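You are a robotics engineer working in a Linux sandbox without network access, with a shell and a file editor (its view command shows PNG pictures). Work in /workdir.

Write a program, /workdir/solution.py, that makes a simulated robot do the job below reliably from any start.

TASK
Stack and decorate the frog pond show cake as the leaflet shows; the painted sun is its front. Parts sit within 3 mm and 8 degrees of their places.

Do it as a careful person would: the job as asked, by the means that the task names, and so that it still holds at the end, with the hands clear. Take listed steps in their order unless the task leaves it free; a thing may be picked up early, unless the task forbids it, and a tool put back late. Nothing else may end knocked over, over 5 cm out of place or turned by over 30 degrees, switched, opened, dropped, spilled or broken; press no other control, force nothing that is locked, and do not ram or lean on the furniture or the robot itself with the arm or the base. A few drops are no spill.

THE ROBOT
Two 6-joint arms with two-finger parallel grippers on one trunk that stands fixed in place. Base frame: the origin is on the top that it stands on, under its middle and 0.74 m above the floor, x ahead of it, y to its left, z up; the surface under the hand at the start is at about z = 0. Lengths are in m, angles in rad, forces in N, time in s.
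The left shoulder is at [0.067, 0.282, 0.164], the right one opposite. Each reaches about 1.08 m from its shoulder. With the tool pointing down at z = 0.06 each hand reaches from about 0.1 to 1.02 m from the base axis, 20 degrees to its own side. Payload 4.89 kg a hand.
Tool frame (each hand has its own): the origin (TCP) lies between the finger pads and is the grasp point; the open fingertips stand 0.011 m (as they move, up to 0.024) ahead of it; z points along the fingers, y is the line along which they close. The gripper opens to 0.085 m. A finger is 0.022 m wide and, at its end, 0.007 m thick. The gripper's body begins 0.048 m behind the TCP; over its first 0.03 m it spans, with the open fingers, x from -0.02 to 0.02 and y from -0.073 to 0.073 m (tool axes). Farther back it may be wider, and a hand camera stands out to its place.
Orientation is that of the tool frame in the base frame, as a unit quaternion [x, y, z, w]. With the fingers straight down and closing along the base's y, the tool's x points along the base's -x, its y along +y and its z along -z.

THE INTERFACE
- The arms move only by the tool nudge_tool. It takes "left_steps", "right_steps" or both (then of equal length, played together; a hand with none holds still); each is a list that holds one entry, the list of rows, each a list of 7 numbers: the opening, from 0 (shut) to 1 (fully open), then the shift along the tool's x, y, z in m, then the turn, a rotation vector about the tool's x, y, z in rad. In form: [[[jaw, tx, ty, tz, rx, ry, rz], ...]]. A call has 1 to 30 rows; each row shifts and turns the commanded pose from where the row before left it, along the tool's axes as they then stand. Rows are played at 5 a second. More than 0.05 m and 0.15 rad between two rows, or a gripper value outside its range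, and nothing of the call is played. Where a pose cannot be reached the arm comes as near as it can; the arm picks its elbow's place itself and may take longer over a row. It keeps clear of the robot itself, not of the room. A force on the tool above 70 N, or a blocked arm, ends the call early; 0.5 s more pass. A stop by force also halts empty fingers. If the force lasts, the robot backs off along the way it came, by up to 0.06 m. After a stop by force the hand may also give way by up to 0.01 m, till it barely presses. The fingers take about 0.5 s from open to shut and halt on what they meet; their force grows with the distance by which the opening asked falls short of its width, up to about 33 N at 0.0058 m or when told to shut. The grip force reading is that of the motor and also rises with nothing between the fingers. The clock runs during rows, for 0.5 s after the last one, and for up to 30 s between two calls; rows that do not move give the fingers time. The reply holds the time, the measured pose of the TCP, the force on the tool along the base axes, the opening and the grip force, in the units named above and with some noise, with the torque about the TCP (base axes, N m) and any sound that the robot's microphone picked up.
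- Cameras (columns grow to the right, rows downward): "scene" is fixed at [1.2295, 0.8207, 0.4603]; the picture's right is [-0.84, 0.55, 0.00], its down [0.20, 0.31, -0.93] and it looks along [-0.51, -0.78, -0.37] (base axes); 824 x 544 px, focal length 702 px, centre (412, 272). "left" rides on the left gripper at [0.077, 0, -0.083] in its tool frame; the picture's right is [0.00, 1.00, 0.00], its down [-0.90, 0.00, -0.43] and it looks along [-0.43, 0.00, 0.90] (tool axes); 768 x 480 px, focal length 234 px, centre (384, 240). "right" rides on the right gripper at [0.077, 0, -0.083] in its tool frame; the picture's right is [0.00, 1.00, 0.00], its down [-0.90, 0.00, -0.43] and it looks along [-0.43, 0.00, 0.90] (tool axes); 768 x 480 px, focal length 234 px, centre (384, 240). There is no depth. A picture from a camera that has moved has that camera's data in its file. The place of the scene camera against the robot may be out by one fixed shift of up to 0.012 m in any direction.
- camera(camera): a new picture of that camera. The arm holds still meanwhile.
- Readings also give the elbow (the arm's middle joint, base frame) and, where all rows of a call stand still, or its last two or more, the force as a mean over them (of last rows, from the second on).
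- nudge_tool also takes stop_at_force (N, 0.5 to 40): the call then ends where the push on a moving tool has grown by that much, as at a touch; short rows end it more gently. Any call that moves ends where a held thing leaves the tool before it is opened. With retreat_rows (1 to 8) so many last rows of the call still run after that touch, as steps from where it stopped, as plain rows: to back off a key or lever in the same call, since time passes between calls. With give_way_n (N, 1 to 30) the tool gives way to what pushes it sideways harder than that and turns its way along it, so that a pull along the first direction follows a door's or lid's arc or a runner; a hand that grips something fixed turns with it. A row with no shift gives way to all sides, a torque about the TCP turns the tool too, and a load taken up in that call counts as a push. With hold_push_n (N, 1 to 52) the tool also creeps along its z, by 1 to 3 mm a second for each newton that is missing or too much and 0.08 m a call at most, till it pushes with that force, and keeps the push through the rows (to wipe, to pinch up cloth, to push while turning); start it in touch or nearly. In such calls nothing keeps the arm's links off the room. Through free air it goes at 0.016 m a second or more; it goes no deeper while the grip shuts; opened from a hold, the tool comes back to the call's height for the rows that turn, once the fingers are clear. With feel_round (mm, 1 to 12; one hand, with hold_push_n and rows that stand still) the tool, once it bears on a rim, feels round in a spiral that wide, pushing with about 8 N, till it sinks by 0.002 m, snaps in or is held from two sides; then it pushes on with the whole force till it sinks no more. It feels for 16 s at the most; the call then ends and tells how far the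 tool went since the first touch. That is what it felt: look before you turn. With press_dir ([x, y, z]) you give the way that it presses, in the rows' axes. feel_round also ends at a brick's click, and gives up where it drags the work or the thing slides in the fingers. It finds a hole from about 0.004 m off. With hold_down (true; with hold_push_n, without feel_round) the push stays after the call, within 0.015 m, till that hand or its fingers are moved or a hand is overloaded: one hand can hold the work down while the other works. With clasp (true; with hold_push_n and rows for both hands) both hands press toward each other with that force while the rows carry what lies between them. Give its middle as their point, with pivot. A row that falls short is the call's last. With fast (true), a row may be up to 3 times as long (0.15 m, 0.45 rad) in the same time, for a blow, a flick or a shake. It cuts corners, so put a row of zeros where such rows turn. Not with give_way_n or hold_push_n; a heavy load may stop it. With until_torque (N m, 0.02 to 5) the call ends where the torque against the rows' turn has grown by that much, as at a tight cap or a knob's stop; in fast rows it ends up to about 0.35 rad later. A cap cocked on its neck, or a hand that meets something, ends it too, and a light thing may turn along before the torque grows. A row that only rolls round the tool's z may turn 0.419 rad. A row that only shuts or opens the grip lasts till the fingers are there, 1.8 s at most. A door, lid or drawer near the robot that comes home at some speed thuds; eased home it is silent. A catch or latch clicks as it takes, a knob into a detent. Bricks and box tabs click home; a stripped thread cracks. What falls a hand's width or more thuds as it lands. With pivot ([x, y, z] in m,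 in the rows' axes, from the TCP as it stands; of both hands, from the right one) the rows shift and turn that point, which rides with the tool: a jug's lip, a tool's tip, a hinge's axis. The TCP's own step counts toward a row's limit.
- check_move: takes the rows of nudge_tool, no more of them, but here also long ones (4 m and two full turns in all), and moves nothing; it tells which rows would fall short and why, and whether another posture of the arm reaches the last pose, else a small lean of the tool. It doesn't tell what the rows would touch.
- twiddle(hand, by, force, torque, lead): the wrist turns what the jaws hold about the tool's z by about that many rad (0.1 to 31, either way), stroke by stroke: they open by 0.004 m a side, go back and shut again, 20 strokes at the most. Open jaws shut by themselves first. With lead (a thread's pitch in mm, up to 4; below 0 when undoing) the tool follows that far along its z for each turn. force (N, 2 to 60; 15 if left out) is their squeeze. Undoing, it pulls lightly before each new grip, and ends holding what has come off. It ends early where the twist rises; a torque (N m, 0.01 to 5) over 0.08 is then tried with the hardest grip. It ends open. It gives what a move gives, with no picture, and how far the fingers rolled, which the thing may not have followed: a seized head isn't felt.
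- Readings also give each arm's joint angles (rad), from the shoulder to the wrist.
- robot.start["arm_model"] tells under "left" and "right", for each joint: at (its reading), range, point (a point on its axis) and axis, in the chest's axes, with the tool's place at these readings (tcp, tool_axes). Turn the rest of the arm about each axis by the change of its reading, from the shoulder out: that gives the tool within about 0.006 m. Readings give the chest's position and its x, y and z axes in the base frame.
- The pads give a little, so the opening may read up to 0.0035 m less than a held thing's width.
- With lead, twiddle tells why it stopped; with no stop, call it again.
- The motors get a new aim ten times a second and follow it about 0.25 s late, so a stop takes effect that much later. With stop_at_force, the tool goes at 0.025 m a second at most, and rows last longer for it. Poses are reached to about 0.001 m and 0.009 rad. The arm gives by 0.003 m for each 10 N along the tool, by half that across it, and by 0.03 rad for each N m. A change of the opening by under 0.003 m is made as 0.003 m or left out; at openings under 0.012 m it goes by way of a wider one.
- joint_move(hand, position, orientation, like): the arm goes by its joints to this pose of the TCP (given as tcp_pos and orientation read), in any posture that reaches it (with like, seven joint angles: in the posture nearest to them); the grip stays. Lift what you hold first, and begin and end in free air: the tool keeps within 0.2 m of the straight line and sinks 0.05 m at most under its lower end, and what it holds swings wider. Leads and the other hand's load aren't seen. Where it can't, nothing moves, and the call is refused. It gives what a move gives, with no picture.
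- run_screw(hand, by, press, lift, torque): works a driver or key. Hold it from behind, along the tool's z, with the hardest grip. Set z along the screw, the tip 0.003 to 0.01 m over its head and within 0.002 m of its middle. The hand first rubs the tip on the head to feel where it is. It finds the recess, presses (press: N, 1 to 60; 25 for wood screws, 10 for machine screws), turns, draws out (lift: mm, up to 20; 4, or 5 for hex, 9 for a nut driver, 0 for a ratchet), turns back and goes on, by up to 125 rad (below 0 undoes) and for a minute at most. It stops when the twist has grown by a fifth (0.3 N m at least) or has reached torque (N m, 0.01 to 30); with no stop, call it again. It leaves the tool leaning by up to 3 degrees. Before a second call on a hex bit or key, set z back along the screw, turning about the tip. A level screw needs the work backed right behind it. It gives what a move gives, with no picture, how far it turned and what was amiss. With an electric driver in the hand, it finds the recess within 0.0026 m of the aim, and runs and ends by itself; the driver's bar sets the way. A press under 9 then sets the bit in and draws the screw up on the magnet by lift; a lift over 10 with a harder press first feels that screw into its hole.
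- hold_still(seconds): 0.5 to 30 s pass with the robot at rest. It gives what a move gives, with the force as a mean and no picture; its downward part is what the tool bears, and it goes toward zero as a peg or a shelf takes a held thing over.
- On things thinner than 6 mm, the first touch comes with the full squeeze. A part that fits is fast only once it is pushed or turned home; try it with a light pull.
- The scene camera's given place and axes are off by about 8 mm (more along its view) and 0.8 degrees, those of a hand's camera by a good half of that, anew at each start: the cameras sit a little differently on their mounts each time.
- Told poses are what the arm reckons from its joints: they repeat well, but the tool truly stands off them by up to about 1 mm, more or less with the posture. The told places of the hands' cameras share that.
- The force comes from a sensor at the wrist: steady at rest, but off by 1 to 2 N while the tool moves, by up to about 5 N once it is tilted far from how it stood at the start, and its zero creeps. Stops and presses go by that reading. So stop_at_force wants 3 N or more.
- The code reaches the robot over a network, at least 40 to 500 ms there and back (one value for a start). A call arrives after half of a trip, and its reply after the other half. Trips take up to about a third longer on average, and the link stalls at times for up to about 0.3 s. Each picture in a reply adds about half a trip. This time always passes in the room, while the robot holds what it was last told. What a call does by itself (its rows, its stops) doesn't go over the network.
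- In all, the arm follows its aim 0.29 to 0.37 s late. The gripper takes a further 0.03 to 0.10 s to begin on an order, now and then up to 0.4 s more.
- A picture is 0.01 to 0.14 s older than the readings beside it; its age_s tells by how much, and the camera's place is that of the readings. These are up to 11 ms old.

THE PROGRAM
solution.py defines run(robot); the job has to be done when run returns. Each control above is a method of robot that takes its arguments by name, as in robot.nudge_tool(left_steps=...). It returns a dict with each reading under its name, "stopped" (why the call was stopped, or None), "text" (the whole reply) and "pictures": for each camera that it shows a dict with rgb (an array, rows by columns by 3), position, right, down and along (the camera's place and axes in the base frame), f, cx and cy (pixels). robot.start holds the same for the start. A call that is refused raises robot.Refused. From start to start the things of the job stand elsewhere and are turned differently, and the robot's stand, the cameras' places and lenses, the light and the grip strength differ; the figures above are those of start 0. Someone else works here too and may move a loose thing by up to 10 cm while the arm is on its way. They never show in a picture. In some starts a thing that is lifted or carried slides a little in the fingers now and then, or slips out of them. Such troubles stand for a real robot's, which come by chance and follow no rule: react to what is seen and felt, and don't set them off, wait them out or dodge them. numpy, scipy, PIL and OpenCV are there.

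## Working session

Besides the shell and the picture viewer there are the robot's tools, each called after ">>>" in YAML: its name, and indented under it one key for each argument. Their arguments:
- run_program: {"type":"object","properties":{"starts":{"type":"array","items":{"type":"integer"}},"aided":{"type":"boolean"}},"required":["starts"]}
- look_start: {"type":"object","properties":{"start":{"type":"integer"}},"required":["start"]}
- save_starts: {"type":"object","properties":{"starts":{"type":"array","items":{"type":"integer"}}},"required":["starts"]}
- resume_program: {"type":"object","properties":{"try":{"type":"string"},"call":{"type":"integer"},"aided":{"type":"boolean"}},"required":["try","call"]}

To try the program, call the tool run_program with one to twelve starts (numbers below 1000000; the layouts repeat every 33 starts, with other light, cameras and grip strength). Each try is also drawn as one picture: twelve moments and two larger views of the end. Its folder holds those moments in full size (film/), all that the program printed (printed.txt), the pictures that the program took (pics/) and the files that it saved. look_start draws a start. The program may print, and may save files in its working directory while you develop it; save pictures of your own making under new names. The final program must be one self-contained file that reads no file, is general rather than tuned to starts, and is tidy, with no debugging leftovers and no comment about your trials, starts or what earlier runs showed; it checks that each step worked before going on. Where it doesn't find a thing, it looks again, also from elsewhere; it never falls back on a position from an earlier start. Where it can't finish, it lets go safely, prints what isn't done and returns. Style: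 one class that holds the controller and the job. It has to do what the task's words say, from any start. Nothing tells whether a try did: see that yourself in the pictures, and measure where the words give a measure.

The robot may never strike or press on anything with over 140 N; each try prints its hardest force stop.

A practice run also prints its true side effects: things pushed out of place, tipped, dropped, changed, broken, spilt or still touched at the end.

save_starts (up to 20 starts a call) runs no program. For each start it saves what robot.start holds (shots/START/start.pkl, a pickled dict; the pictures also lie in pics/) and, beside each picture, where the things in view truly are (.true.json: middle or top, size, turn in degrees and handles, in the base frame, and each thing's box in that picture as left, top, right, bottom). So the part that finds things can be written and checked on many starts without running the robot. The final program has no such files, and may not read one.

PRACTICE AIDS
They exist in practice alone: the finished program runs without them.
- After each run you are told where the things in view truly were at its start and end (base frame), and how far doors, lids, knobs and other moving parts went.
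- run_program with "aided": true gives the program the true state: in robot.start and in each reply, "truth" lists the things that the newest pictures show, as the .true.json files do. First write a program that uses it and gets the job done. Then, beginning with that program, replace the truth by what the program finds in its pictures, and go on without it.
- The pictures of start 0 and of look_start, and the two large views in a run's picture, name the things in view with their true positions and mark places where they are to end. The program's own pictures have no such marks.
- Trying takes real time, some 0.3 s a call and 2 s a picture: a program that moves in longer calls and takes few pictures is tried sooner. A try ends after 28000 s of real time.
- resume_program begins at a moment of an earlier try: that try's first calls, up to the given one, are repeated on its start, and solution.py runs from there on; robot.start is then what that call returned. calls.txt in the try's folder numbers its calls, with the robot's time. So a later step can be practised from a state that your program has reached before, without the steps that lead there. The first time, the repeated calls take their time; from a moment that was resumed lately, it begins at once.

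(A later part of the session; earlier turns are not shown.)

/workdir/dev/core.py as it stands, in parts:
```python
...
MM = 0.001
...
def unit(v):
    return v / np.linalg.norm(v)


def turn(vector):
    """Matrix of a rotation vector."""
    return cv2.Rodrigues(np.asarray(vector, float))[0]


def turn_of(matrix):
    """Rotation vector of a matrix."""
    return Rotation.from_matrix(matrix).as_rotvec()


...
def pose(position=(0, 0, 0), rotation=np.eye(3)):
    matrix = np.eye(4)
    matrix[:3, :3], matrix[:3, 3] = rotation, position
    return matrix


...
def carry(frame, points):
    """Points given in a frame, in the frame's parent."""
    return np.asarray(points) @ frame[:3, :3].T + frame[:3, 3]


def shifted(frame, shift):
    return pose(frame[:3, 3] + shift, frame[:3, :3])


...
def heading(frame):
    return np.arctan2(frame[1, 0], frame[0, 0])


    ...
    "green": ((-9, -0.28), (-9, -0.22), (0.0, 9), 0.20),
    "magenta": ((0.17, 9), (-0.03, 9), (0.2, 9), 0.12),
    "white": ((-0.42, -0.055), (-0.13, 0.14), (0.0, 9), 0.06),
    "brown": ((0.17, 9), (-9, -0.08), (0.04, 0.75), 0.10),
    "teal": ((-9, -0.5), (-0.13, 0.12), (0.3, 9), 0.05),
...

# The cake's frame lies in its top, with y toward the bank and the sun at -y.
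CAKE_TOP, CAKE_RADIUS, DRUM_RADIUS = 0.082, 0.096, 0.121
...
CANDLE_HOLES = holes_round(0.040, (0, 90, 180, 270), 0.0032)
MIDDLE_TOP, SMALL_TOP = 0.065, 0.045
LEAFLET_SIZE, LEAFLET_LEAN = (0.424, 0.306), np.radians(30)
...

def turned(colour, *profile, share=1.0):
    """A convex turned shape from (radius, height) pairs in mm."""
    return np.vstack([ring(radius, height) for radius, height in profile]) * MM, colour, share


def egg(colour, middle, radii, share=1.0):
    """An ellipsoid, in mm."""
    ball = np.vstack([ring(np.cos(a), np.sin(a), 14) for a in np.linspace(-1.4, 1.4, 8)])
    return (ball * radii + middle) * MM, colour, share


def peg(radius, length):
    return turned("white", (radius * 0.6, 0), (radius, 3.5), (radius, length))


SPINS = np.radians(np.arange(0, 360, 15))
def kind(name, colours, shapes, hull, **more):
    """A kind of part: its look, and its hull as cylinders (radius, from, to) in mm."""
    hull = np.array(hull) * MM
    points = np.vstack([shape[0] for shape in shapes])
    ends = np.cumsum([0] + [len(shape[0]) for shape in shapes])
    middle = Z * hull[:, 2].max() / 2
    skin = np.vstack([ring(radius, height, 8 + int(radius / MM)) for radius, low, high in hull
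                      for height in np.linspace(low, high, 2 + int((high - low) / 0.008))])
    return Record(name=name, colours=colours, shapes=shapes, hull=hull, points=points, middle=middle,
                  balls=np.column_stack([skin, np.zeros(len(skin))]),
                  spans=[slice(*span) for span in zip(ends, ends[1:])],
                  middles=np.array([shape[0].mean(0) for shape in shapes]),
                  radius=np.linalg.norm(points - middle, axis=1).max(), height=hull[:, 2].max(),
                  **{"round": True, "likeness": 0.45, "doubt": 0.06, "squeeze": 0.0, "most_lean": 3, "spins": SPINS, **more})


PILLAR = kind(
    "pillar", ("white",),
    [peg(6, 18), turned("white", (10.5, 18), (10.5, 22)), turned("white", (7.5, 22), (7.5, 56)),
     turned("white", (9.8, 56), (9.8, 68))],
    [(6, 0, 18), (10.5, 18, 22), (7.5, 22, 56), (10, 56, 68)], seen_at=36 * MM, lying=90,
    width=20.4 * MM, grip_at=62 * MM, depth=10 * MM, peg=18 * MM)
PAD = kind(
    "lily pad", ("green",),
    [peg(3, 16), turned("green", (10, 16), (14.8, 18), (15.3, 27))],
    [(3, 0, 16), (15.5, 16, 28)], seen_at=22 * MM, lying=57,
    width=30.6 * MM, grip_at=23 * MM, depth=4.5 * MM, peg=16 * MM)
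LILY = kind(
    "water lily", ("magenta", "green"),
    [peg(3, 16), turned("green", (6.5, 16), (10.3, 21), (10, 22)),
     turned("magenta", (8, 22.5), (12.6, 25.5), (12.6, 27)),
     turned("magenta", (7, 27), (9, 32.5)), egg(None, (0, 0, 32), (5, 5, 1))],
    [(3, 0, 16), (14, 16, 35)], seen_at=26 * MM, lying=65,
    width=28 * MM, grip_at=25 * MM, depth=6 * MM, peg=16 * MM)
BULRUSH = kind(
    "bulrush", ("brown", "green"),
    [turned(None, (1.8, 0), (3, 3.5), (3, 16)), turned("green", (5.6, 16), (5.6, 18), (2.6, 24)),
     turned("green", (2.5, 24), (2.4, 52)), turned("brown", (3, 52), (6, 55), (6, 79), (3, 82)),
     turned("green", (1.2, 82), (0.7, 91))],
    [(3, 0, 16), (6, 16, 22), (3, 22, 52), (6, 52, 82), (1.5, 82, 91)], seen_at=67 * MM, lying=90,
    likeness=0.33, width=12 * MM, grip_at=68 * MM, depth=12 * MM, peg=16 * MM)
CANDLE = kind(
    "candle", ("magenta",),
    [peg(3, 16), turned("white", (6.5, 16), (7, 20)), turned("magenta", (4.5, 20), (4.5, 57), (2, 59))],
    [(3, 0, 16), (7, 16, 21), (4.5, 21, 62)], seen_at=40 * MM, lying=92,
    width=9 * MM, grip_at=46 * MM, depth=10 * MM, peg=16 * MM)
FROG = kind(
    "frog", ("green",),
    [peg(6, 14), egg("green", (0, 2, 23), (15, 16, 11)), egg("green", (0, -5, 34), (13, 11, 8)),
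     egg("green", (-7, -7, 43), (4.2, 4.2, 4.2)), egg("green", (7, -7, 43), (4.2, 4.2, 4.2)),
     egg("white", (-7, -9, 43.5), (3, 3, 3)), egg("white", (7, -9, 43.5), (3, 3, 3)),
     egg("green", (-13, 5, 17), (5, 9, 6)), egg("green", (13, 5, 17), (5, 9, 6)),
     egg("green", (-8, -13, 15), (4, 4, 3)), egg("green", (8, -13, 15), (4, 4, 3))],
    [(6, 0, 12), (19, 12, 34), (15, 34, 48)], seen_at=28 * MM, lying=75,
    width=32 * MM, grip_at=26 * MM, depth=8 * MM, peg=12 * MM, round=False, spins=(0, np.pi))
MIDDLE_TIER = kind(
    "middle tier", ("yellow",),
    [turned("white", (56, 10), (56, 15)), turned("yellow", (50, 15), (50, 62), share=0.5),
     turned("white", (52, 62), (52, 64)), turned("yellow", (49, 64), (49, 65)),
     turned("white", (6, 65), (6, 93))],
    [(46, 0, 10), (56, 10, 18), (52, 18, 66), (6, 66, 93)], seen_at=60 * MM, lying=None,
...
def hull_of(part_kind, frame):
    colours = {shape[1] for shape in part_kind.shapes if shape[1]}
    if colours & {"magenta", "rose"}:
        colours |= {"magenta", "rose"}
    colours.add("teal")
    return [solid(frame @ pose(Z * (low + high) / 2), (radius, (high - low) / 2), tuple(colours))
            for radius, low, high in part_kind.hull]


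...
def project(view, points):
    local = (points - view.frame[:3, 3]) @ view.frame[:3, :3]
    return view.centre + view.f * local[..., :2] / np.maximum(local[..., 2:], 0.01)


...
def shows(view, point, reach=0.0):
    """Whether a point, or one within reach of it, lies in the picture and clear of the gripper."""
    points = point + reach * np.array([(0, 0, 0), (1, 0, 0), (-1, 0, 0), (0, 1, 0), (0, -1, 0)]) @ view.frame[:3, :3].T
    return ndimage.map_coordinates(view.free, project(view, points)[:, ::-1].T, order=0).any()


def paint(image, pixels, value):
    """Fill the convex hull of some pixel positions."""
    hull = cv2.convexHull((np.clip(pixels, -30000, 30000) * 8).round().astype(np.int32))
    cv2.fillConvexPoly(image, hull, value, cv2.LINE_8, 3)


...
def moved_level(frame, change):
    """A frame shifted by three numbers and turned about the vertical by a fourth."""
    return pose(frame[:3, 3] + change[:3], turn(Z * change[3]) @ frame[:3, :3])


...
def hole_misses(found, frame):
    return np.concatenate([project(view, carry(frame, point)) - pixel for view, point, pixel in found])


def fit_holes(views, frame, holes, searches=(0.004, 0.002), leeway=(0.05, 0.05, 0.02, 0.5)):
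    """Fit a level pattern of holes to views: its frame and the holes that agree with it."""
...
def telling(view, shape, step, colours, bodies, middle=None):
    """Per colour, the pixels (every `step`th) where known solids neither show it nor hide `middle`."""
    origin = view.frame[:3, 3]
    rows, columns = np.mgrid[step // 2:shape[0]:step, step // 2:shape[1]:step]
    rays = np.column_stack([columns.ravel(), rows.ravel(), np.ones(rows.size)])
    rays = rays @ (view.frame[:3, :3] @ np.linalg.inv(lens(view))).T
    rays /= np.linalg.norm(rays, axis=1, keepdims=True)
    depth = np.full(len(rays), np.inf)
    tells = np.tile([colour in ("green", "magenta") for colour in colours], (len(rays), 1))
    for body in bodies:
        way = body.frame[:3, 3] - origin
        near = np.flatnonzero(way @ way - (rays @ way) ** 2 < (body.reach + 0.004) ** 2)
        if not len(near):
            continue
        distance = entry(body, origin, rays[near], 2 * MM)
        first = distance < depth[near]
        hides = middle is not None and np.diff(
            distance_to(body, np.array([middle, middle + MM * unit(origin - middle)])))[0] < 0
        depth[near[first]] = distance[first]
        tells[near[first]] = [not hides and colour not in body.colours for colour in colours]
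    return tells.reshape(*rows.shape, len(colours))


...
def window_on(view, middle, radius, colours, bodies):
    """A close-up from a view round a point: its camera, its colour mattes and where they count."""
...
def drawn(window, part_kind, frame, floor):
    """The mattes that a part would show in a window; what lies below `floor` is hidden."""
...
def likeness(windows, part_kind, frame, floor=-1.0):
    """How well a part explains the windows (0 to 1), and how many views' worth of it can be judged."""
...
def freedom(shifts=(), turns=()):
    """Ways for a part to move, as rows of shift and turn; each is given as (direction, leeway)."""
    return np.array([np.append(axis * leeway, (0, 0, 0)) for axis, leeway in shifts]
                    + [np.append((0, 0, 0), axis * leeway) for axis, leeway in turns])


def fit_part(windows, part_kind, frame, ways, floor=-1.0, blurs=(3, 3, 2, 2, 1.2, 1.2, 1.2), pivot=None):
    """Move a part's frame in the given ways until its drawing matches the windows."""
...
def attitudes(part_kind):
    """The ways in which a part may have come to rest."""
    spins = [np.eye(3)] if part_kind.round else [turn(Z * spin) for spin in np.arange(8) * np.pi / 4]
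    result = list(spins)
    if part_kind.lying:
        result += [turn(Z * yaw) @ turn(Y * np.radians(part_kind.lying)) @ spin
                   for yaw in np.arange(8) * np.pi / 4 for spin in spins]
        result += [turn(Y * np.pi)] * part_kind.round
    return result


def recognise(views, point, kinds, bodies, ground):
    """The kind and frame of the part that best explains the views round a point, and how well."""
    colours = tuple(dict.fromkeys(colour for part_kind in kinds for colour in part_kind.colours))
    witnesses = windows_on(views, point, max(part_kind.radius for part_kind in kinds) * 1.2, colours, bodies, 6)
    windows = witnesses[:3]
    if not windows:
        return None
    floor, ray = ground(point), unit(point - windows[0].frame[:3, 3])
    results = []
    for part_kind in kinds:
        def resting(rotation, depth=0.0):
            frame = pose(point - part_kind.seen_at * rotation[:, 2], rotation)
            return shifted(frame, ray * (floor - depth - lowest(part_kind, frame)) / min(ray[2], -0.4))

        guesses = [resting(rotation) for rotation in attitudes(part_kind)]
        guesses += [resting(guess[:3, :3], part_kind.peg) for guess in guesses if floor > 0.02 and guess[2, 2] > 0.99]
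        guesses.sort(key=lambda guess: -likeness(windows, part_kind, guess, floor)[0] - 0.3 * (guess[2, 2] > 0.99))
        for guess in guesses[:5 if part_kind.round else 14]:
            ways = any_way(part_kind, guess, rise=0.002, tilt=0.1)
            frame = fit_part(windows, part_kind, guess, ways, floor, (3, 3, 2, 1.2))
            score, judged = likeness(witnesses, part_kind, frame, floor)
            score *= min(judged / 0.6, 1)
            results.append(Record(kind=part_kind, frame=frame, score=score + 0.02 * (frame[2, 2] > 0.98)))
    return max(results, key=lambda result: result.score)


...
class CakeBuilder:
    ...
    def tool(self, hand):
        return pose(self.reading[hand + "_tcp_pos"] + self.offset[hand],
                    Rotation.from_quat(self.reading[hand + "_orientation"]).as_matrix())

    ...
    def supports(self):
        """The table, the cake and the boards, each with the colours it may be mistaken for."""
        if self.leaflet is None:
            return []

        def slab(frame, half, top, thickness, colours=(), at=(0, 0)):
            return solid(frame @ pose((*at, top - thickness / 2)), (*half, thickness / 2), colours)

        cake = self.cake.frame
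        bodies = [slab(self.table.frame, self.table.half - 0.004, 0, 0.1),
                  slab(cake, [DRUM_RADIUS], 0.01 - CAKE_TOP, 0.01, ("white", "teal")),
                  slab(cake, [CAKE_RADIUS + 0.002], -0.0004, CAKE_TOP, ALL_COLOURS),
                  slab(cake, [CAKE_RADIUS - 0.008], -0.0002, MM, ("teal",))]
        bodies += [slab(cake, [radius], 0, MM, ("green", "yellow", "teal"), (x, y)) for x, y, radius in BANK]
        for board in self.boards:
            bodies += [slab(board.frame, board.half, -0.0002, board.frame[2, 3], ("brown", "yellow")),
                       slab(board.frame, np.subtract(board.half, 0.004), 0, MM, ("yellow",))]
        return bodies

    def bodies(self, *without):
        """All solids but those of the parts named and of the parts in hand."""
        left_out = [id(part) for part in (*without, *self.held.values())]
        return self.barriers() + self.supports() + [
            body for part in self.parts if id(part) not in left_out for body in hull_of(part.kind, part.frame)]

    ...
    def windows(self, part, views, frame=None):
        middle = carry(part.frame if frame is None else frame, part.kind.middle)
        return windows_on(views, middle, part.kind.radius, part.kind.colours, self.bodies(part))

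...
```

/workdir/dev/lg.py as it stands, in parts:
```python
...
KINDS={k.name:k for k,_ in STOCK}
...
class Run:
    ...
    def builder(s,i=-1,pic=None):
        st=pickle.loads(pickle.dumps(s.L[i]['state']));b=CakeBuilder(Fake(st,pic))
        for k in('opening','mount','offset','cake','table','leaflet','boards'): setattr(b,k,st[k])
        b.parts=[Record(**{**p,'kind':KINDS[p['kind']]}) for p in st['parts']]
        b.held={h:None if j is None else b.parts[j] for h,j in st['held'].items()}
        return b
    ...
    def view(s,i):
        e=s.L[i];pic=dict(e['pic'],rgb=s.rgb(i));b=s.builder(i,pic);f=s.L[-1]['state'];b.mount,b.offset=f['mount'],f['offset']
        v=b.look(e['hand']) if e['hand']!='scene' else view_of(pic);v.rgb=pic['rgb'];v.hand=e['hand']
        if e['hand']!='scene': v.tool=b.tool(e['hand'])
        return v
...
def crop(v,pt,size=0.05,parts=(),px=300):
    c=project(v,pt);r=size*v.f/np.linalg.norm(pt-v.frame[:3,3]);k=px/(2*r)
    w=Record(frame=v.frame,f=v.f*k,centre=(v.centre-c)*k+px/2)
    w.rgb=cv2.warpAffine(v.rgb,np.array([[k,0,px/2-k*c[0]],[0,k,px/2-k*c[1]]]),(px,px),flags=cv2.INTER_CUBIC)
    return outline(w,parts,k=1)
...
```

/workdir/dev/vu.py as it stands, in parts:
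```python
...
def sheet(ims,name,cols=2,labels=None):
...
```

View /workdir/v/a.png

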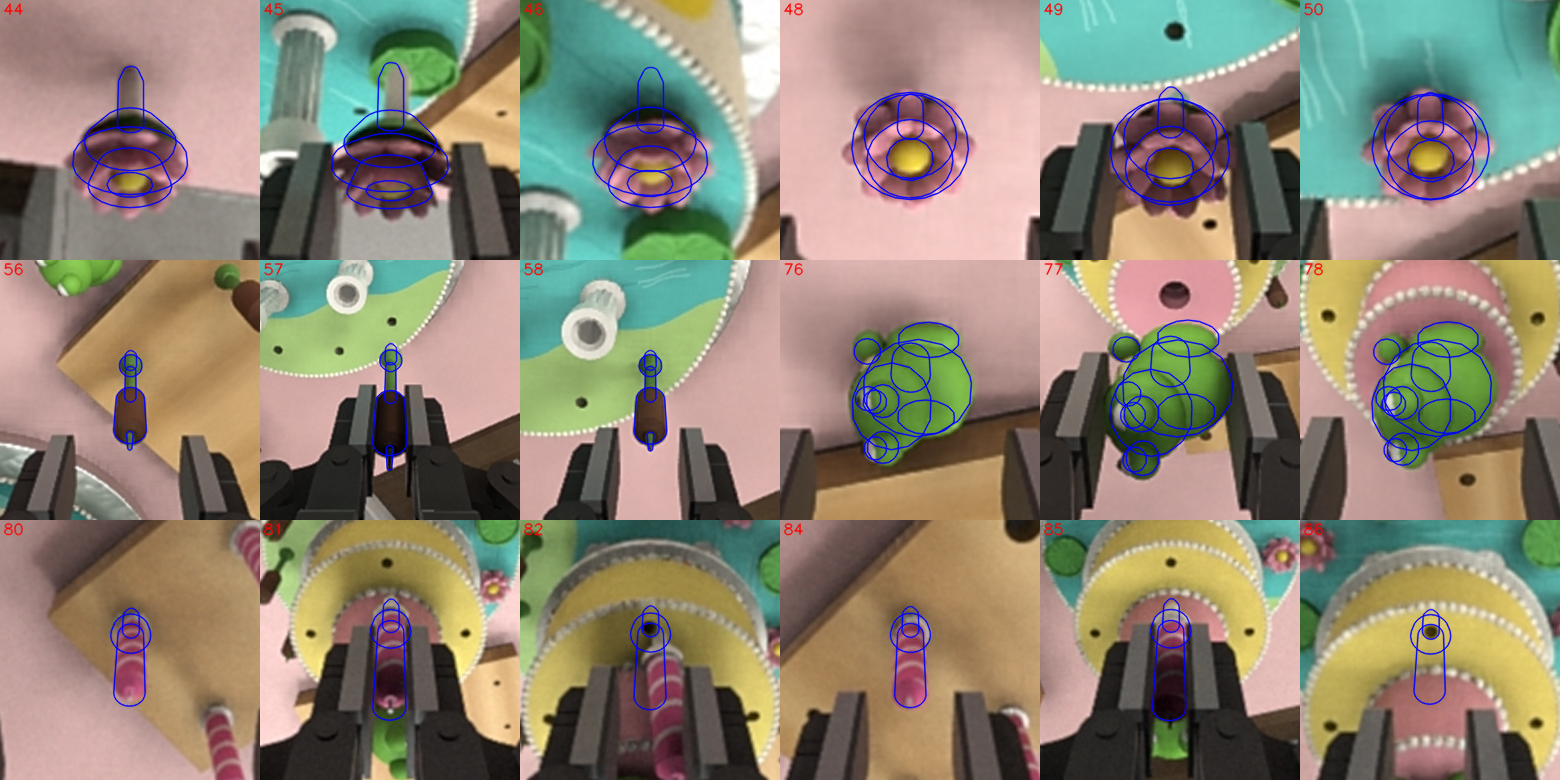

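```bash
cd /workdir/dev; cat > t5.py <<'E'
from lg import *
r=Run('009_start0')
V={i:r.view(i) for i in range(len(r.L)-1) if r.L[i]['hand']!='scene'}
b=r.builder()
mid=[p for p in b.parts if p.kind is MIDDLE_TIER][0]
def holefit(views,frame):
    f,found=fit_holes(views,frame,CANDLE_HOLES,(0.005,0.003),leeway=(0.01,0.01,0.01,0.1))
    def mis(x):
        return hole_misses([(v,p*x[4],px) for v,p,px in found],moved_level(f,x))
    o=least_squares(mis,[0,0,0,0,1.],x_scale=[1e-3,1e-3,1e-3,.02,.02]);print(len(found),moved_level(f,o.x)[:3,3],np.degrees(heading(f)+o.x[3]),'r',40*o.x[4],np.abs(o.fun).mean())
holefit([V[i] for i in (70,73,74,77,78,81,82,85,86)],shifted(mid.frame,Z*0.063))
b68=r.builder(69);m=[p for p in b68.parts if p.kind is MIDDLE_TIER][0]
holefit([V[i] for i in V if i<69 and np.linalg.norm((V[i].frame-m.frame)[:3,3])<0.42],shifted(m.frame,Z*0.065))
print(b.cake.frame[:3,3],np.degrees(heading(b.cake.frame)))
ims=[];lab=[]
for i in (17,21,25,29,28,30,68,69,70,72,73,74):
    b=r.builder(i+1);v=V[i];b0=r.builder(i);h=r.L[i]['hand']
    if b0.held[h]:
        j=r.L[i]['state']['held'][h];p=b.parts[j];p.frame=v.tool@b0.held[h].in_hand
    elif b.held[h]: p=b.held[h]
    else: p=b.parts[j]
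    ims.append(crop(v,carry(p.frame,p.kind.middle),p.kind.radius+0.012,[p],260));lab.append(i)
sheet(ims,'a',6,lab)
# colours
for i,name,pts in((85,'candle in hand',None),(84,'candle',None),(49,'lily in hand',None),(48,'lily',None),(72,'small',None),(73,'small in hand',None),(57,'bulrush in hand',None)):
    b=r.builder(i+1);v=V[i];b0=r.builder(i);h=r.L[i]['hand'];p=b0.held[h] or b.held[h]
    f=v.tool@p.in_hand if b0.held[h] else p.frame
    m=np.zeros(v.free.shape,np.uint8)
    for sh in p.kind.shapes:
        if sh[1]==p.kind.colours[0]: paint(m,project(v,carry(f,sh[0])),1)
    c=v.colour[cv2.erode(m,np.ones((3,3)))>0];print(name,np.percentile(c,[10,50,90],axis=0).T.round(2).tolist())
E
python t5.py
```

```text
18 [0.7171 0.0619 0.1858] -16.298940724182955 r 40.02785198299678 0.3940324824029773
11 [ 0.647  -0.3217  0.0614] 6.1102063511750595 r 40.1575652019753 0.15632961782054622
[0.7167 0.0614 0.082 ] -105.50012131519725
candle in hand [[0.16, 0.59, 0.8], [0.08, 0.31, 0.47], [0.05, 0.13, 0.43]]
candle [[0.23, 0.56, 0.69], [0.09, 0.26, 0.39], [0.37, 0.44, 0.67]]
lily in hand [[0.01, 0.26, 0.35], [-0.87, 0.09, 0.13], [0.23, 0.35, 0.58]]
lily [[0.04, 0.26, 0.34], [-0.81, 0.1, 0.13], [0.35, 0.53, 0.86]]
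small [[0.09, 0.19, 0.28], [0.02, 0.06, 0.08], [0.61, 0.77, 0.92]]
small in hand [[0.09, 0.19, 0.22], [0.01, 0.06, 0.08], [0.54, 0.73, 0.94]]
bulrush in hand [[0.06, 0.17, 0.23], [-0.32, -0.24, -0.16], [0.07, 0.14, 0.22]]
```

View /workdir/v/a.png

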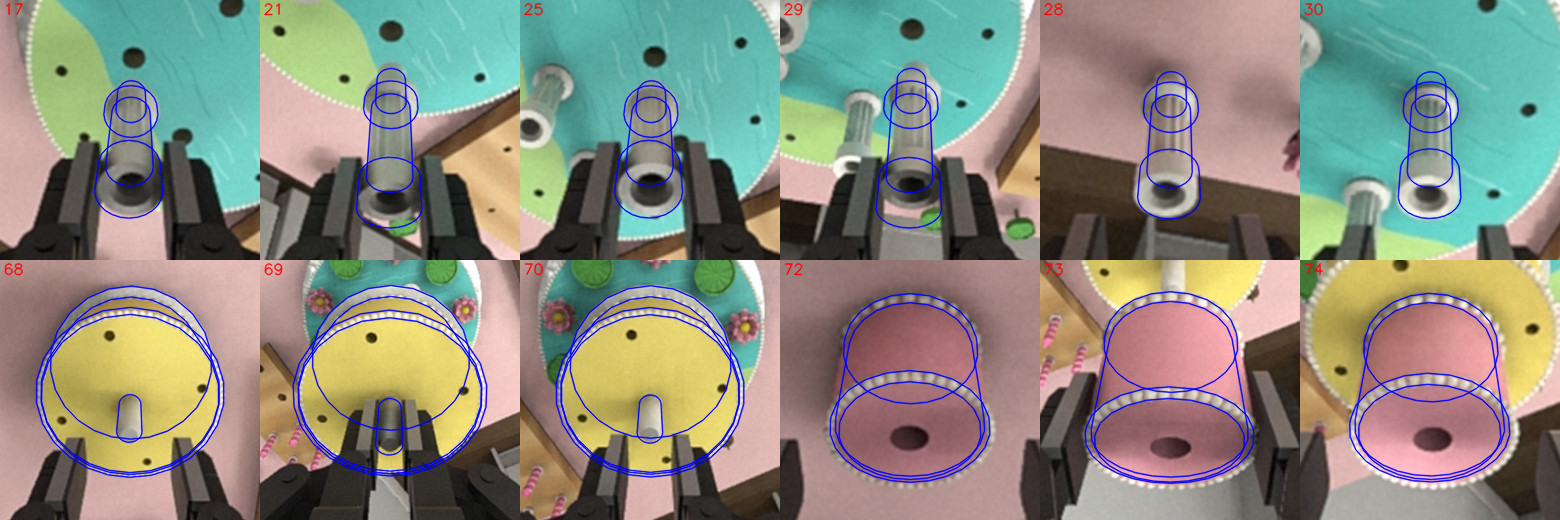

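```bash
cd /workdir/dev; python - <<'E'
import re
p='src/30_models.py';s=open(p).read()
s=s.replace('''    "magenta": ((0.17, 9), (-0.03, 9), (0.2, 9), 0.12),
''','''    "magenta": ((0.15, 0.5), (-0.01, 0.25), (0.08, 9), 0.10),
    "crimson": ((0.33, 9), (0.16, 9), (-1, 9), 0.12),
''')
s=s.replace('"brown": ((0.17, 9), (-9, -0.08), (0.04, 0.75), 0.10)','"brown": ((0.11, 9), (-9, -0.09), (0.0, 0.62), 0.08)')
s=s.replace('MIDDLE_TOP, SMALL_TOP = 0.065, 0.045','MIDDLE_TOP, SMALL_TOP = 0.062, 0.046')
s=s.replace('''"candle", ("magenta",),''','''"candle", ("crimson",),''').replace('turned("magenta", (4.5, 20), (4.5, 57), (2, 59))','turned("crimson", (4.5, 20), (4.5, 57), (2, 59))')
s=s.replace('''    if colours & {"magenta", "rose"}:
        colours |= {"magenta", "rose"}''','''    if colours & {"magenta", "rose", "crimson"}:
        colours |= {"magenta", "rose"}''')
open(p,'w').write(s)
p='src/50_parts.py';s=open(p).read()
s=s.replace('colour in ("green", "magenta") for','colour in ("green", "magenta", "crimson") for')
open(p,'w').write(s)
E
cat src/*.py > core.py
cat > opt.py <<'E'
from lg import *
r=Run('009_start0');N=len(r.L)-1
V={i:r.view(i) for i in range(N) if r.L[i]['hand']!='scene'}
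B={i:r.builder(max(i,14)) for i in V}
def P(*a): return list(zip(a[::2],a[1::2]))
MODELS={
'pillar':(18,[3.6,6,10.5,22,7.5,56,9.8,68],lambda a:[turned("white",(a[0],0),(a[1],3.5),(a[1],18)),turned("white",(a[2],18),(a[2],a[3])),turned("white",(a[4],a[3]),(a[4],a[5])),turned("white",(a[6],a[5]),(a[6],a[7]))]),
'lily pad':(18,[10,14.8,19,15.3,27],lambda a:[peg(3,18),turned("green",(a[0],18),(a[1],a[2]),(a[3],a[4]))]),
'water lily':(18,[6.5,10.3,21,22,8,22.5,12.6,25.5,27,7,9,32.5,5,32],lambda a:[peg(3,18),turned("green",(a[0],18),(a[1],a[2]),(a[1],a[3])),turned("magenta",(a[4],a[5]),(a[6],a[7]),(a[6],a[8])),turned("magenta",(a[9],a[8]),(a[10],a[11])),egg(None,(0,0,a[13]),(a[12],a[12],1))]),
'bulrush':(16,[5.6,18,24,2.5,52,6,55,79,82,91],lambda a:[turned(None,(1.8,0),(3,3.5),(3,16)),turned("green",(a[0],16),(a[0],a[1]),(a[3],a[2])),turned("green",(a[3],a[2]),(a[3],a[4])),turned("brown",(3,a[4]),(a[5],a[6]),(a[5],a[7]),(3,a[8])),turned("green",(1.2,a[8]),(0.7,a[9]))]),
'candle':(16,[4.6,20,57,59],lambda a:[peg(3,16),turned("white",(6.5,16),(7,a[1])),turned("crimson",(a[0],a[1]),(a[0],a[2]),(2,a[3]),share=0.85)]),
'middle tier':(8,[56,12,50,59,52,61.5,49,6,93],lambda a:[turned("white",(a[0],8),(a[0],a[1])),turned("yellow",(a[2],a[1]),(a[2],a[3]),share=0.5),turned("white",(a[4],a[3]),(a[4],a[5])),turned("yellow",(a[6],a[5]),(a[6],62)),turned("white",(a[7],62),(a[7],a[8]))]),
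'small tier':(31,[26.5,3,25,43,27,45,23.5],lambda a:[turned("white",(a[0],0),(a[0],a[1])),turned("rose",(a[2],a[1]),(a[2],a[3])),turned("white",(a[4],a[3]),(a[4],a[5])),turned("rose",(a[6],a[5]),(a[6],46))]),
'frog':(12,[2,23,15,16,11,5,34,13,11,8,7,7,43,4.2,9,43.5,3,13,5,17,5,9,6,8,13,15,4],lambda a:[peg(6,14),egg("green",(0,a[0],a[1]),a[2:5]),egg("green",(0,-a[5],a[6]),a[7:10])]+[e for s in(-1,1) for e in(egg("green",(s*a[10],-a[11],a[12]),a[13]),egg("white",(s*a[10],-a[14],a[15]),a[16]),egg("green",(s*a[17],a[18],a[19]),a[20:23]),egg("green",(s*a[23],-a[24],a[25]),(a[26],a[26],3)))]),
}
def mk(name,a):
    k=KINDS[name];return kind(name,k.colours,MODELS[name][2](np.array(a,float)),k.hull/MM,round=k.round)
def instances(name):
    out=[];dep=MODELS[name][0];last=r.builder()
    for j,p in enumerate(B[14].parts):
        if p.kind.name!=name: continue
        held=[i for i in V if j in r.L[i]['state']['held'].values()];h=held[0] if held else N
        z=0.008 if name=='bulrush' else 0.012 if name=='candle' else 0
        for idx,seated in(([i for i in V if i<h],0),([i for i in V if i>h],1)):
            if not idx or seated and name=='candle': continue
            f=B[idx[0] if seated else idx[-1]].parts[j].frame
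            if seated: z={'middle tier':0.124,'small tier':0.186,'frog':0.22}.get(name,0.082-dep*MM)
            f=pose((*carry(f,p.kind.middle)[:2],z),turn(Z*heading(f)))
            m=carry(f,p.kind.middle);W=[]
            for i in sorted(idx,key=lambda i:np.linalg.norm(V[i].frame[:3,3]-m))[:7]:
                if shows(V[i],m) and np.linalg.norm(V[i].frame[:3,3]-m)<0.33:
                    W.append(window_on(V[i],m,p.kind.radius+8*MM,p.kind.colours,B[i].bodies(B[i].parts[j])))
            floor=z+(dep*MM if seated and 'tier' not in name or name in('bulrush','candle') else 0)
            if W: out.append(Record(W=W,frame=f,floor=floor,seated=seated,f0=f))
    return out
for name in sys.argv[1:]:
    a0=a=np.array(MODELS[name][1],float);I=instances(name)
    def res(a):
        k=mk(name,a);return np.concatenate([cv2.GaussianBlur((drawn(w,k,i.frame,i.floor)-w.seen)*w.counts,(0,0),1).ravel() for i in I for w in i.W])
    print(name,[(len(i.W),round(float(likeness(i.W,mk(name,a),i.frame,i.floor)[0]),2)) for i in I])
    for it in range(8):
        k=mk(name,a)
        if it%2==0:
            for i in I: i.frame=fit_part(i.W,k,i.frame,freedom([(X,.005),(Y,.005)],[(Z,.2)]*(not k.round)),i.floor,(1.5,1.2))
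        e=res(a);J=np.array([(res(a+d)-res(a-d))/0.8 for d in 0.4*np.eye(len(a))]);lam=1.0
        st=np.linalg.solve(J@J.T+lam*np.eye(len(a)),-J@e-lam*(a-a0));a=a+np.clip(st,-1,1)
    print('  ',a.round(1).tolist(),[round(float(likeness(i.W,mk(name,a),i.frame,i.floor)[0]),2) for i in I])
    print('  ',[((i.frame-i.f0)[:2,3]*1e3).round(1).tolist() for i in I],[round(np.degrees(heading(i.frame)),1) for i in I] if name=='frog' else '')
E
(python opt.py pillar 'lily pad' 'water lily' 'middle tier' > o1.txt 2>&1 &) ; python opt.py bulrush candle 'small tier' frog; sleep 15; cat o1.txt
```

```text
bulrush []
pillar []
Traceback (most recent call last):
  File "/workdir/dev/opt.py", line 45, in <module>
    e=res(a);J=np.array([(res(a+d)-res(a-d))/0.8 for d in 0.4*np.eye(len(a))]);lam=1.0
  File "/workdir/dev/opt.py", line 39, in res
    k=mk(name,a);return np.concatenate([cv2.GaussianBlur((drawn(w,k,i.frame,i.floor)-w.seen)*w.counts,(0,0),1).ravel() for i in I for w in i.W])
                        ~~~~~~~~~~~~~~^^^^^^^^^^^^^^^^^^^^^^^^^^^^^^^^^^^^^^^^^^^^^^^^^^^^^^^^^^^^^^^^^^^^^^^^^^^^^^^^^^^^^^^^^^^^^^^^^^^^^^^^^^
ValueError: need at least one array to concatenateTraceback (most recent call last):
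  File "/workdir/dev/opt.py", line 45, in <module>
    e=res(a);J=np.array([(res(a+d)-res(a-d))/0.8 for d in 0.4*np.eye(len(a))]);lam=1.0
  File "/workdir/dev/opt.py", line 39, in res
    k=mk(name,a);return np.concatenate([cv2.GaussianBlur((drawn(w,k,i.frame,i.floor)-w.seen)*w.counts,(0,0),1).ravel() for i in I for w in i.W])
                        ~~~~~~~~~~~~~~^^^^^^^^^^^^^^^^^^^^^^^^^^^^^^^^^^^^^^^^^^^^^^^^^^^^^^^^^^^^^^^^^^^^^^^^^^^^^^^^^^^^^^^^^^^^^^^^^^^^^^^^^^
ValueError: need at least one array to concatenate
```

```bash
cd /workdir/dev; sed -i 's/max(i,14)/max(i,15)/; s/B\[14\]/B[15]/' opt.py; (timeout 500 python opt.py pillar 'lily pad' 'water lily' 'middle tier' > o1.txt 2>&1 &) ; timeout 500 python opt.py bulrush candle 'small tier' frog; sleep 10; cat o1.txt
```

```text
bulrush [(3, 0.79), (6, 0.76), (5, 0.77), (6, 0.61), (7, 0.79), (4, 0.61)]
   [4.7, 17.9, 24.0, 1.3, 52.8, 5.5, 56.4, 79.3, 82.9, 90.1] [0.85, 0.83, 0.82, 0.75, 0.83, 0.71]
   [[0.1, 0.6], [0.3, 0.1], [0.1, 0.2], [1.2, -0.4], [-0.1, -0.6], [0.3, -0.1]] 
candle [(5, 0.63), (6, 0.47), (3, 0.49), (5, 0.62)]
   [4.0, 20.4, 59.5, 59.0] [0.65, 0.65, 0.62, 0.63]
   [[0.2, 0.1], [2.0, 2.4], [-3.0, 0.0], [-0.1, -0.4]] 
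small tier [(4, 0.93), (7, 0.68)]
   [26.5, 6.6, 24.9, 43.8, 27.2, 45.3, 23.8] [0.93, 0.76]
   [[0.0, 0.3], [2.0, 1.1]] 
frog [(6, 0.87), (5, 0.71)]
   [4.1, 25.6, 15.2, 13.9, 8.9, 5.5, 33.8, 14.0, 11.2, 7.8, 7.5, 6.2, 43.2, 3.9, 10.8, 43.5, 2.2, 12.7, 4.2, 18.9, 5.1, 10.6, 5.8, 9.8, 11.6, 15.0, 4.5] [0.96, 0.85]
   [[-0.2, 0.1], [1.5, -0.6]] [np.float64(-10.6), np.float64(-100.2)]
pillar [(3, 0.82), (6, 0.94), (2, 0.94), (6, 0.91), (4, 0.87), (6, 0.89), (6, 0.8), (4, 0.87)]
   [2.1, 3.7, 10.3, 21.7, 6.0, 58.4, 9.5, 68.3] [0.84, 0.97, 0.93, 0.94, 0.87, 0.95, 0.83, 0.91]
   [[-0.4, -0.2], [0.3, -0.2], [-0.1, 0.2], [0.3, -0.2], [-0.1, -0.4], [-0.2, -0.9], [-0.0, 0.1], [-0.2, -0.4]] 
lily pad [(5, 0.96), (7, 0.0), (3, 0.94), (7, 0.0), (2, 0.97), (5, 0.6)]
   [10.0, 14.6, 20.3, 15.2, 28.2] [0.97, 0.0, 0.95, 0.0, 0.98, 0.83]
   [[-0.7, -0.4], [0.0, 0.0], [-0.7, -0.4], [0.0, 0.0], [0.0, -0.2], [3.7, 7.1]] 
water lily [(6, 0.71), (6, 0.74), (6, 0.73), (6, 0.67), (3, 0.76), (5, 0.77)]
   [5.1, 9.0, 21.5, 22.5, 8.0, 22.9, 11.9, 26.3, 27.7, 7.0, 10.1, 32.7, 5.6, 31.1] [0.75, 0.77, 0.77, 0.74, 0.79, 0.79]
   [[-0.4, -0.7], [-0.4, 0.4], [0.1, -0.1], [0.6, -0.1], [0.1, 0.1], [-0.3, -0.0]] 
middle tier [(2, 0.88), (6, 0.78)]
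   [56.0, 11.7, 50.4, 59.5, 49.8, 61.4, 48.2, 5.5, 93.6] [0.9, 0.82]
   [[0.9, 0.2], [0.3, 0.7]] 
```

```bash
cd /workdir/dev; python - <<'E'
p='src/30_models.py';s=open(p).read()
a=s.index('PILLAR = kind(');b=s.index('STOCK = ')
s=s[:a]+'''PILLAR = kind(
    "pillar", ("white",),
    [turned("white", (3, 0), (4.7, 3.5), (4.7, 18)), turned("white", (10.3, 18), (10.3, 21.7)),
     turned("white", (6.2, 21.7), (6.2, 58.4)), turned("white", (9.5, 58.4), (9.5, 68.2))],
    [(6, 0, 18), (10.5, 18, 22), (7.5, 22, 56), (10, 56, 68)], seen_at=36 * MM, lying=(90,),
    width=20.4 * MM, grip_at=62 * MM, depth=10 * MM, peg=18 * MM, bore=WIDE_BORE)
PAD = kind(
    "lily pad", ("green",),
    [peg(3, 18), turned("green", (10, 18), (14.6, 20.3), (15.2, 28.2))],
    [(3, 0, 18), (15.5, 18, 28)], seen_at=23 * MM, lying=(57, 90, 180),
    width=30.6 * MM, grip_at=23 * MM, depth=4 * MM, peg=18 * MM)
LILY = kind(
    "water lily", ("magenta", "green"),
    [peg(3, 18), turned("green", (5.1, 18), (9, 21.5), (9, 22.5)),
     turned("magenta", (8, 22.9), (11.9, 26.3), (11.9, 27.7)),
     turned("magenta", (7, 27.7), (10.1, 32.7)), egg(None, (0, 0, 31.1), (5.6, 5.6, 1))],
    [(3, 0, 18), (14, 18, 35)], seen_at=27 * MM, lying=(65, 90, 180),
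    width=28 * MM, grip_at=26 * MM, depth=6 * MM, peg=18 * MM)
BULRUSH = kind(
    "bulrush", ("brown", "green"),
    [turned(None, (1.8, 0), (3, 3.5), (3, 16)), turned("green", (4.7, 16), (4.7, 17.9), (1.5, 24)),
     turned("green", (1.5, 24), (1.5, 52.8)), turned("brown", (3, 52.8), (5.5, 56.4), (5.5, 79.3), (3, 82.9)),
     turned("green", (1.2, 82.9), (0.7, 90.1))],
    [(3, 0, 16), (6, 16, 22), (3, 22, 52), (6, 52, 82), (1.5, 82, 91)], seen_at=67 * MM, lying=(90,),
    likeness=0.36, width=12.5 * MM, grip_at=68 * MM, depth=12 * MM, peg=16 * MM)
CANDLE = kind(
    "candle", ("crimson",),
    [peg(3, 16), turned("white", (6.5, 16), (7, 20.4)), turned("crimson", (4.1, 20.4), (4.1, 59.5), share=0.85)],
    [(3, 0, 16), (7, 16, 21), (5, 21, 62)], seen_at=40 * MM, lying=(92,),
    likeness=0.33, width=10.1 * MM, grip_at=52 * MM, depth=10 * MM, peg=16 * MM)
FROG = kind(
    "frog", ("green",),
    [peg(6, 14), egg("green", (0, 4.1, 25.6), (15.2, 13.9, 8.9)), egg("green", (0, -5.5, 33.8), (14, 11.2, 7.8))]
    + [shape for side in (-1, 1) for shape in (
        egg("green", (side * 7.5, -6.2, 43.2), 3.9), egg("white", (side * 7.5, -10.8, 43.5), 2.2),
        egg("green", (side * 12.7, 4.2, 18.9), (5.1, 10.6, 5.8)), egg("green", (side * 9.8, -11.6, 15), (4.5, 4.5, 3)))],
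    [(6, 0, 12), (19, 12, 34), (15, 34, 48)], seen_at=28 * MM, lying=(75,),
    width=35.3 * MM, grip_at=26 * MM, depth=8 * MM, peg=12 * MM, bore=WIDE_BORE, round=False, spins=(0, np.pi))
MIDDLE_TIER = kind(
    "middle tier", ("yellow",),
    [turned("white", (56, 8), (56, 11.7)), turned("yellow", (50.4, 11.7), (50.4, 59.5), share=0.5),
     turned("white", (49.8, 59.5), (49.8, 61.4)), turned("yellow", (48.2, 61.4), (48.2, 62)),
     turned("white", (5.5, 62), (5.5, 93.5))],
    [(46, 0, 8), (56, 8, 15), (52, 15, 63), (6, 63, 93)], seen_at=58 * MM, lying=(),
    width=12 * MM, grip_at=80 * MM, depth=11 * MM, peg=8 * MM, bore=None, doubt=1)
SMALL_TIER = kind(
    "small tier", ("rose",),
    [turned("white", (26.5, 0), (26.5, 5)), turned("rose", (24.9, 5), (24.9, 43.8)),
     turned("white", (27.2, 43.8), (27.2, 45.3)), turned("rose", (23.8, 45.3), (23.8, 46))],
    [(27, 0, 46)], seen_at=34 * MM, lying=(90,),
    width=53.5 * MM, grip_at=30 * MM, depth=10 * MM, peg=31 * MM, bore=None, doubt=0.1)
'''+s[b:]
s=s.replace('''# The cake's frame lies in its top''','''NARROW_BORE, WIDE_BORE = 0.0032, 0.0062

# The cake's frame lies in its top''')
a=s.index('BANK =');b=s.index('def turned')
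s=s[:a]+s[a:b].replace('0.0032','NARROW_BORE').replace('0.0062','WIDE_BORE')+s[b:]
s=s.replace('''**{"round": True, "likeness": 0.45, "doubt": 0.06, "squeeze": 0.0, "most_lean": 3, "spins": SPINS, **more})''','''**{"round": True, "likeness": 0.45, "doubt": 0.06, "bore": NARROW_BORE, "spins": SPINS, **more})''')
open(p,'w').write(s)
p='src/50_parts.py';s=open(p).read()
a=s.index('    result = list(spins)');b=s.index('def recognise')
s=s[:a]+'''    return spins + [turn(Z * yaw) @ turn(Y * np.radians(tilt)) @ spin for tilt in part_kind.lying
                    for yaw in np.arange(1 if tilt == 180 else 8) * np.pi / 4 for spin in spins]


'''+s[b:]
open(p,'w').write(s)
p='src/60_motion.py';s=open(p).read()
s=s.replace('-0.0002, MM, ("teal",))','-0.0002, 0.02, ("teal",))').replace('0, MM, ("green"','0, 0.02, ("green"').replace('0, MM, ("yellow",))','0, 0.02, ("yellow",))')
open(p,'w').write(s)
E
cat src/*.py > core.py
cat > t6.py <<'E'
from lg import *
r=Run('009_start0');N=len(r.L)-1
for i in range(17,N-1,4):
    v=r.view(i);b=r.builder(i);h=r.L[i]['hand'];p=b.held[h];tool=v.tool;f0=tool@p.in_hand
    if p.kind is MIDDLE_TIER: f0=shifted(f0,Z*0.0035)
    W=b.windows(p,[v],f0);x,y,z=tool[:3,:3].T;fx=unit(np.cross(y,Z));o=[]
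    for ways in(freedom([(fx,0.0001),(y,0.0007),(Z,0.004)],[(y,0.003),(fx,0.01)]),freedom([(fx,0.004),(y,0.001),(Z,0.006)],[(y,0.1),(fx,0.02)])):
        f=fit_part(W,p.kind,f0,ways,pivot=carry(f0,Z*p.kind.grip_at));A=np.array([fx,y,Z])
        o+=[(A@(f-f0)[:3,3]*1e3).round(1),np.degrees(A@turn_of(f[:3,:3]@f0[:3,:3].T))[:2].round(1),np.round(likeness(W,p.kind,f)[0],2)]
    print(i,p.kind.name,np.round(likeness(W,p.kind,f0),2),*o)
# frog yaw by view
b=r.builder(76);p=[p for p in b.parts if p.kind is FROG][0];print('frog',np.degrees(heading(p.frame)))
for i in range(1,N):
    v=r.view(i);b=r.builder(max(i,16));p=[p for p in b.parts if p.kind is FROG][0];f0=v.tool@p.in_hand if b.held[v.hand] is p else p.frame
    if np.linalg.norm((v.frame-f0)[:3,3])>0.3: continue
    W=b.windows(p,[v],f0)
    if not W: continue
    f=fit_part(W,FROG,f0,freedom([(X,.005),(Y,.005)],[(Z,.3)]));print(i,round(np.degrees(heading(f)),1),((f-f0)[:2,3]*1e3).round(1),np.round(likeness(W,FROG,f),2),round(np.linalg.norm((v.frame-f0)[:3,3]),2))
E
python t6.py
```

```text
17 pillar [0.89 0.92] [-0.   0.7 -1. ] [0.2 0. ] 0.93 [-0.6  0.9 -2.2] [0.3 1.9] 0.94
21 pillar [0.85 0.84] [-0.   0.4 -2.6] [0.1 0. ] 0.89 [-1.6  0.6 -1.3] [0.2 0.1] 0.89
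25 pillar [0.91 0.93] [-0.   0.5 -1. ] [0. 0.] 0.94 [-0.9  0.5  0. ] [-0.   0.1] 0.94
29 pillar [0.78 0.81] [ 0.   1.4 -6.1] [ 0.3 -0. ] 0.92 [ 0.2  1.7 -5.6] [ 0.5 -1.2] 0.92
33 lily pad [0.87 0.89] [-0. -0. -2.] [ 0. -0.] 0.95 [-1.1 -0.1 -0.4] [-0.  -1.7] 0.98
37 lily pad [0.98 0.85] [-0.   0.3 -0.2] [ 0. -0.] 0.99 [-0.4  0.3  0.3] [ 0.  -0.2] 0.99
41 lily pad [0.95 0.72] [-0.   0.4 -0.2] [-0. -0.] 0.96 [-1.7  0.2  2.2] [-0.  -0.9] 0.98
45 water lily [0.68 0.88] [-0.   0.2  0.4] [-0.  0.] 0.69 [-1.2  0.1  0.2] [-0.1  4. ] 0.69
49 water lily [0.77 0.99] [0.  0.5 1. ] [-0.1  0. ] 0.81 [-1.5  0.4  0.9] [-0.2  3. ] 0.8
53 water lily [0.75 0.98] [ 0.   0.5 -0. ] [-0.  0.] 0.77 [ 1.8  0.4 -2.2] [-0.1 -0.3] 0.77
57 bulrush [0.84 0.76] [ 0.   0.1 -1.4] [ 0. -0.] 0.86 [ 2.   0.2 -1.5] [ 0.1 -1.8] 0.85
61 bulrush [0.76 0.71] [ 0.   0.2 -0. ] [ 0. -0.] 0.78 [ 2.   0.4 -0.8] [ 0.1 -1. ] 0.8
65 bulrush [0.8  0.72] [ 0.   0.2 -1.8] [ 0. -0.] 0.85 [ 1.3  0.3 -1.6] [ 0.1 -1.3] 0.86
69 middle tier [0.87 0.5 ] [-0.   0.3 -3.2] [0.1 0. ] 0.9 [-0.5  0.7 -4.2] [0.3 0.5] 0.9
73 small tier [0.94 0.39] [-0.   0.1 -1.5] [0. 0.] 0.97 [-2.2  0.3  0.8] [0.1 1.4] 0.98
77 frog [0.89 0.94] [ 0.  -1.2  0.2] [-0.2 -0. ] 0.93 [ 1.2 -1.5 -0.5] [-0.6 -1.5] 0.93
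81 candle [0.51 0.83] [ 0.   0.3 -6.5] [ 0.1 -0. ] 0.66 [ 1.8  0.6 -6.3] [ 0.2 -3.6] 0.68
85 candle [0.64 0.83] [ 0.   0.2 -2.4] [ 0. -0.] 0.67 [ 2.4  0.4 -2.5] [ 0.1 -3.1] 0.69
frog -13.65396473918234
34 -10.9 [ 0.  -1.2] [0.8 1. ] 0.29
51 -7.8 [-0.6  0.2] [0.92 1.  ] 0.24
52 -5.2 [-1.2  0.2] [0.9 1. ] 0.2
55 -11.3 [0.3 0.1] [0.94 1.  ] 0.23
56 -11.7 [-0.1  0.3] [0.95 1.  ] 0.22
59 -11.1 [ 0.5 -0.3] [0.92 1.  ] 0.23
60 -11.6 [ 0.2 -0.4] [0.89 1.  ] 0.22
63 -10.9 [0.4 0.8] [0.95 0.55] 0.23
64 -11.7 [0.  0.4] [0.95 1.  ] 0.22
75 -10.3 [-0.  -0.6] [0.89 1.  ] 0.24
76 -11.2 [-0.2  0.2] [0.95 1.  ] 0.19
77 -101.2 [-1.1  0.2] [0.95 0.94] 0.15
78 -101.7 [ 1.2 -0.5] [0.96 1.  ] 0.18
81 -51.9 [5.4 3.3] [0.8  0.31] 0.2
82 -112.8 [-0.3  0.5] [0.96 0.6 ] 0.17
85 -96.9 [ 7.2 -0.6] [0.62 0.31] 0.2
86 -103.1 [ 1.9 -1.9] [0.9  0.59] 0.19
```

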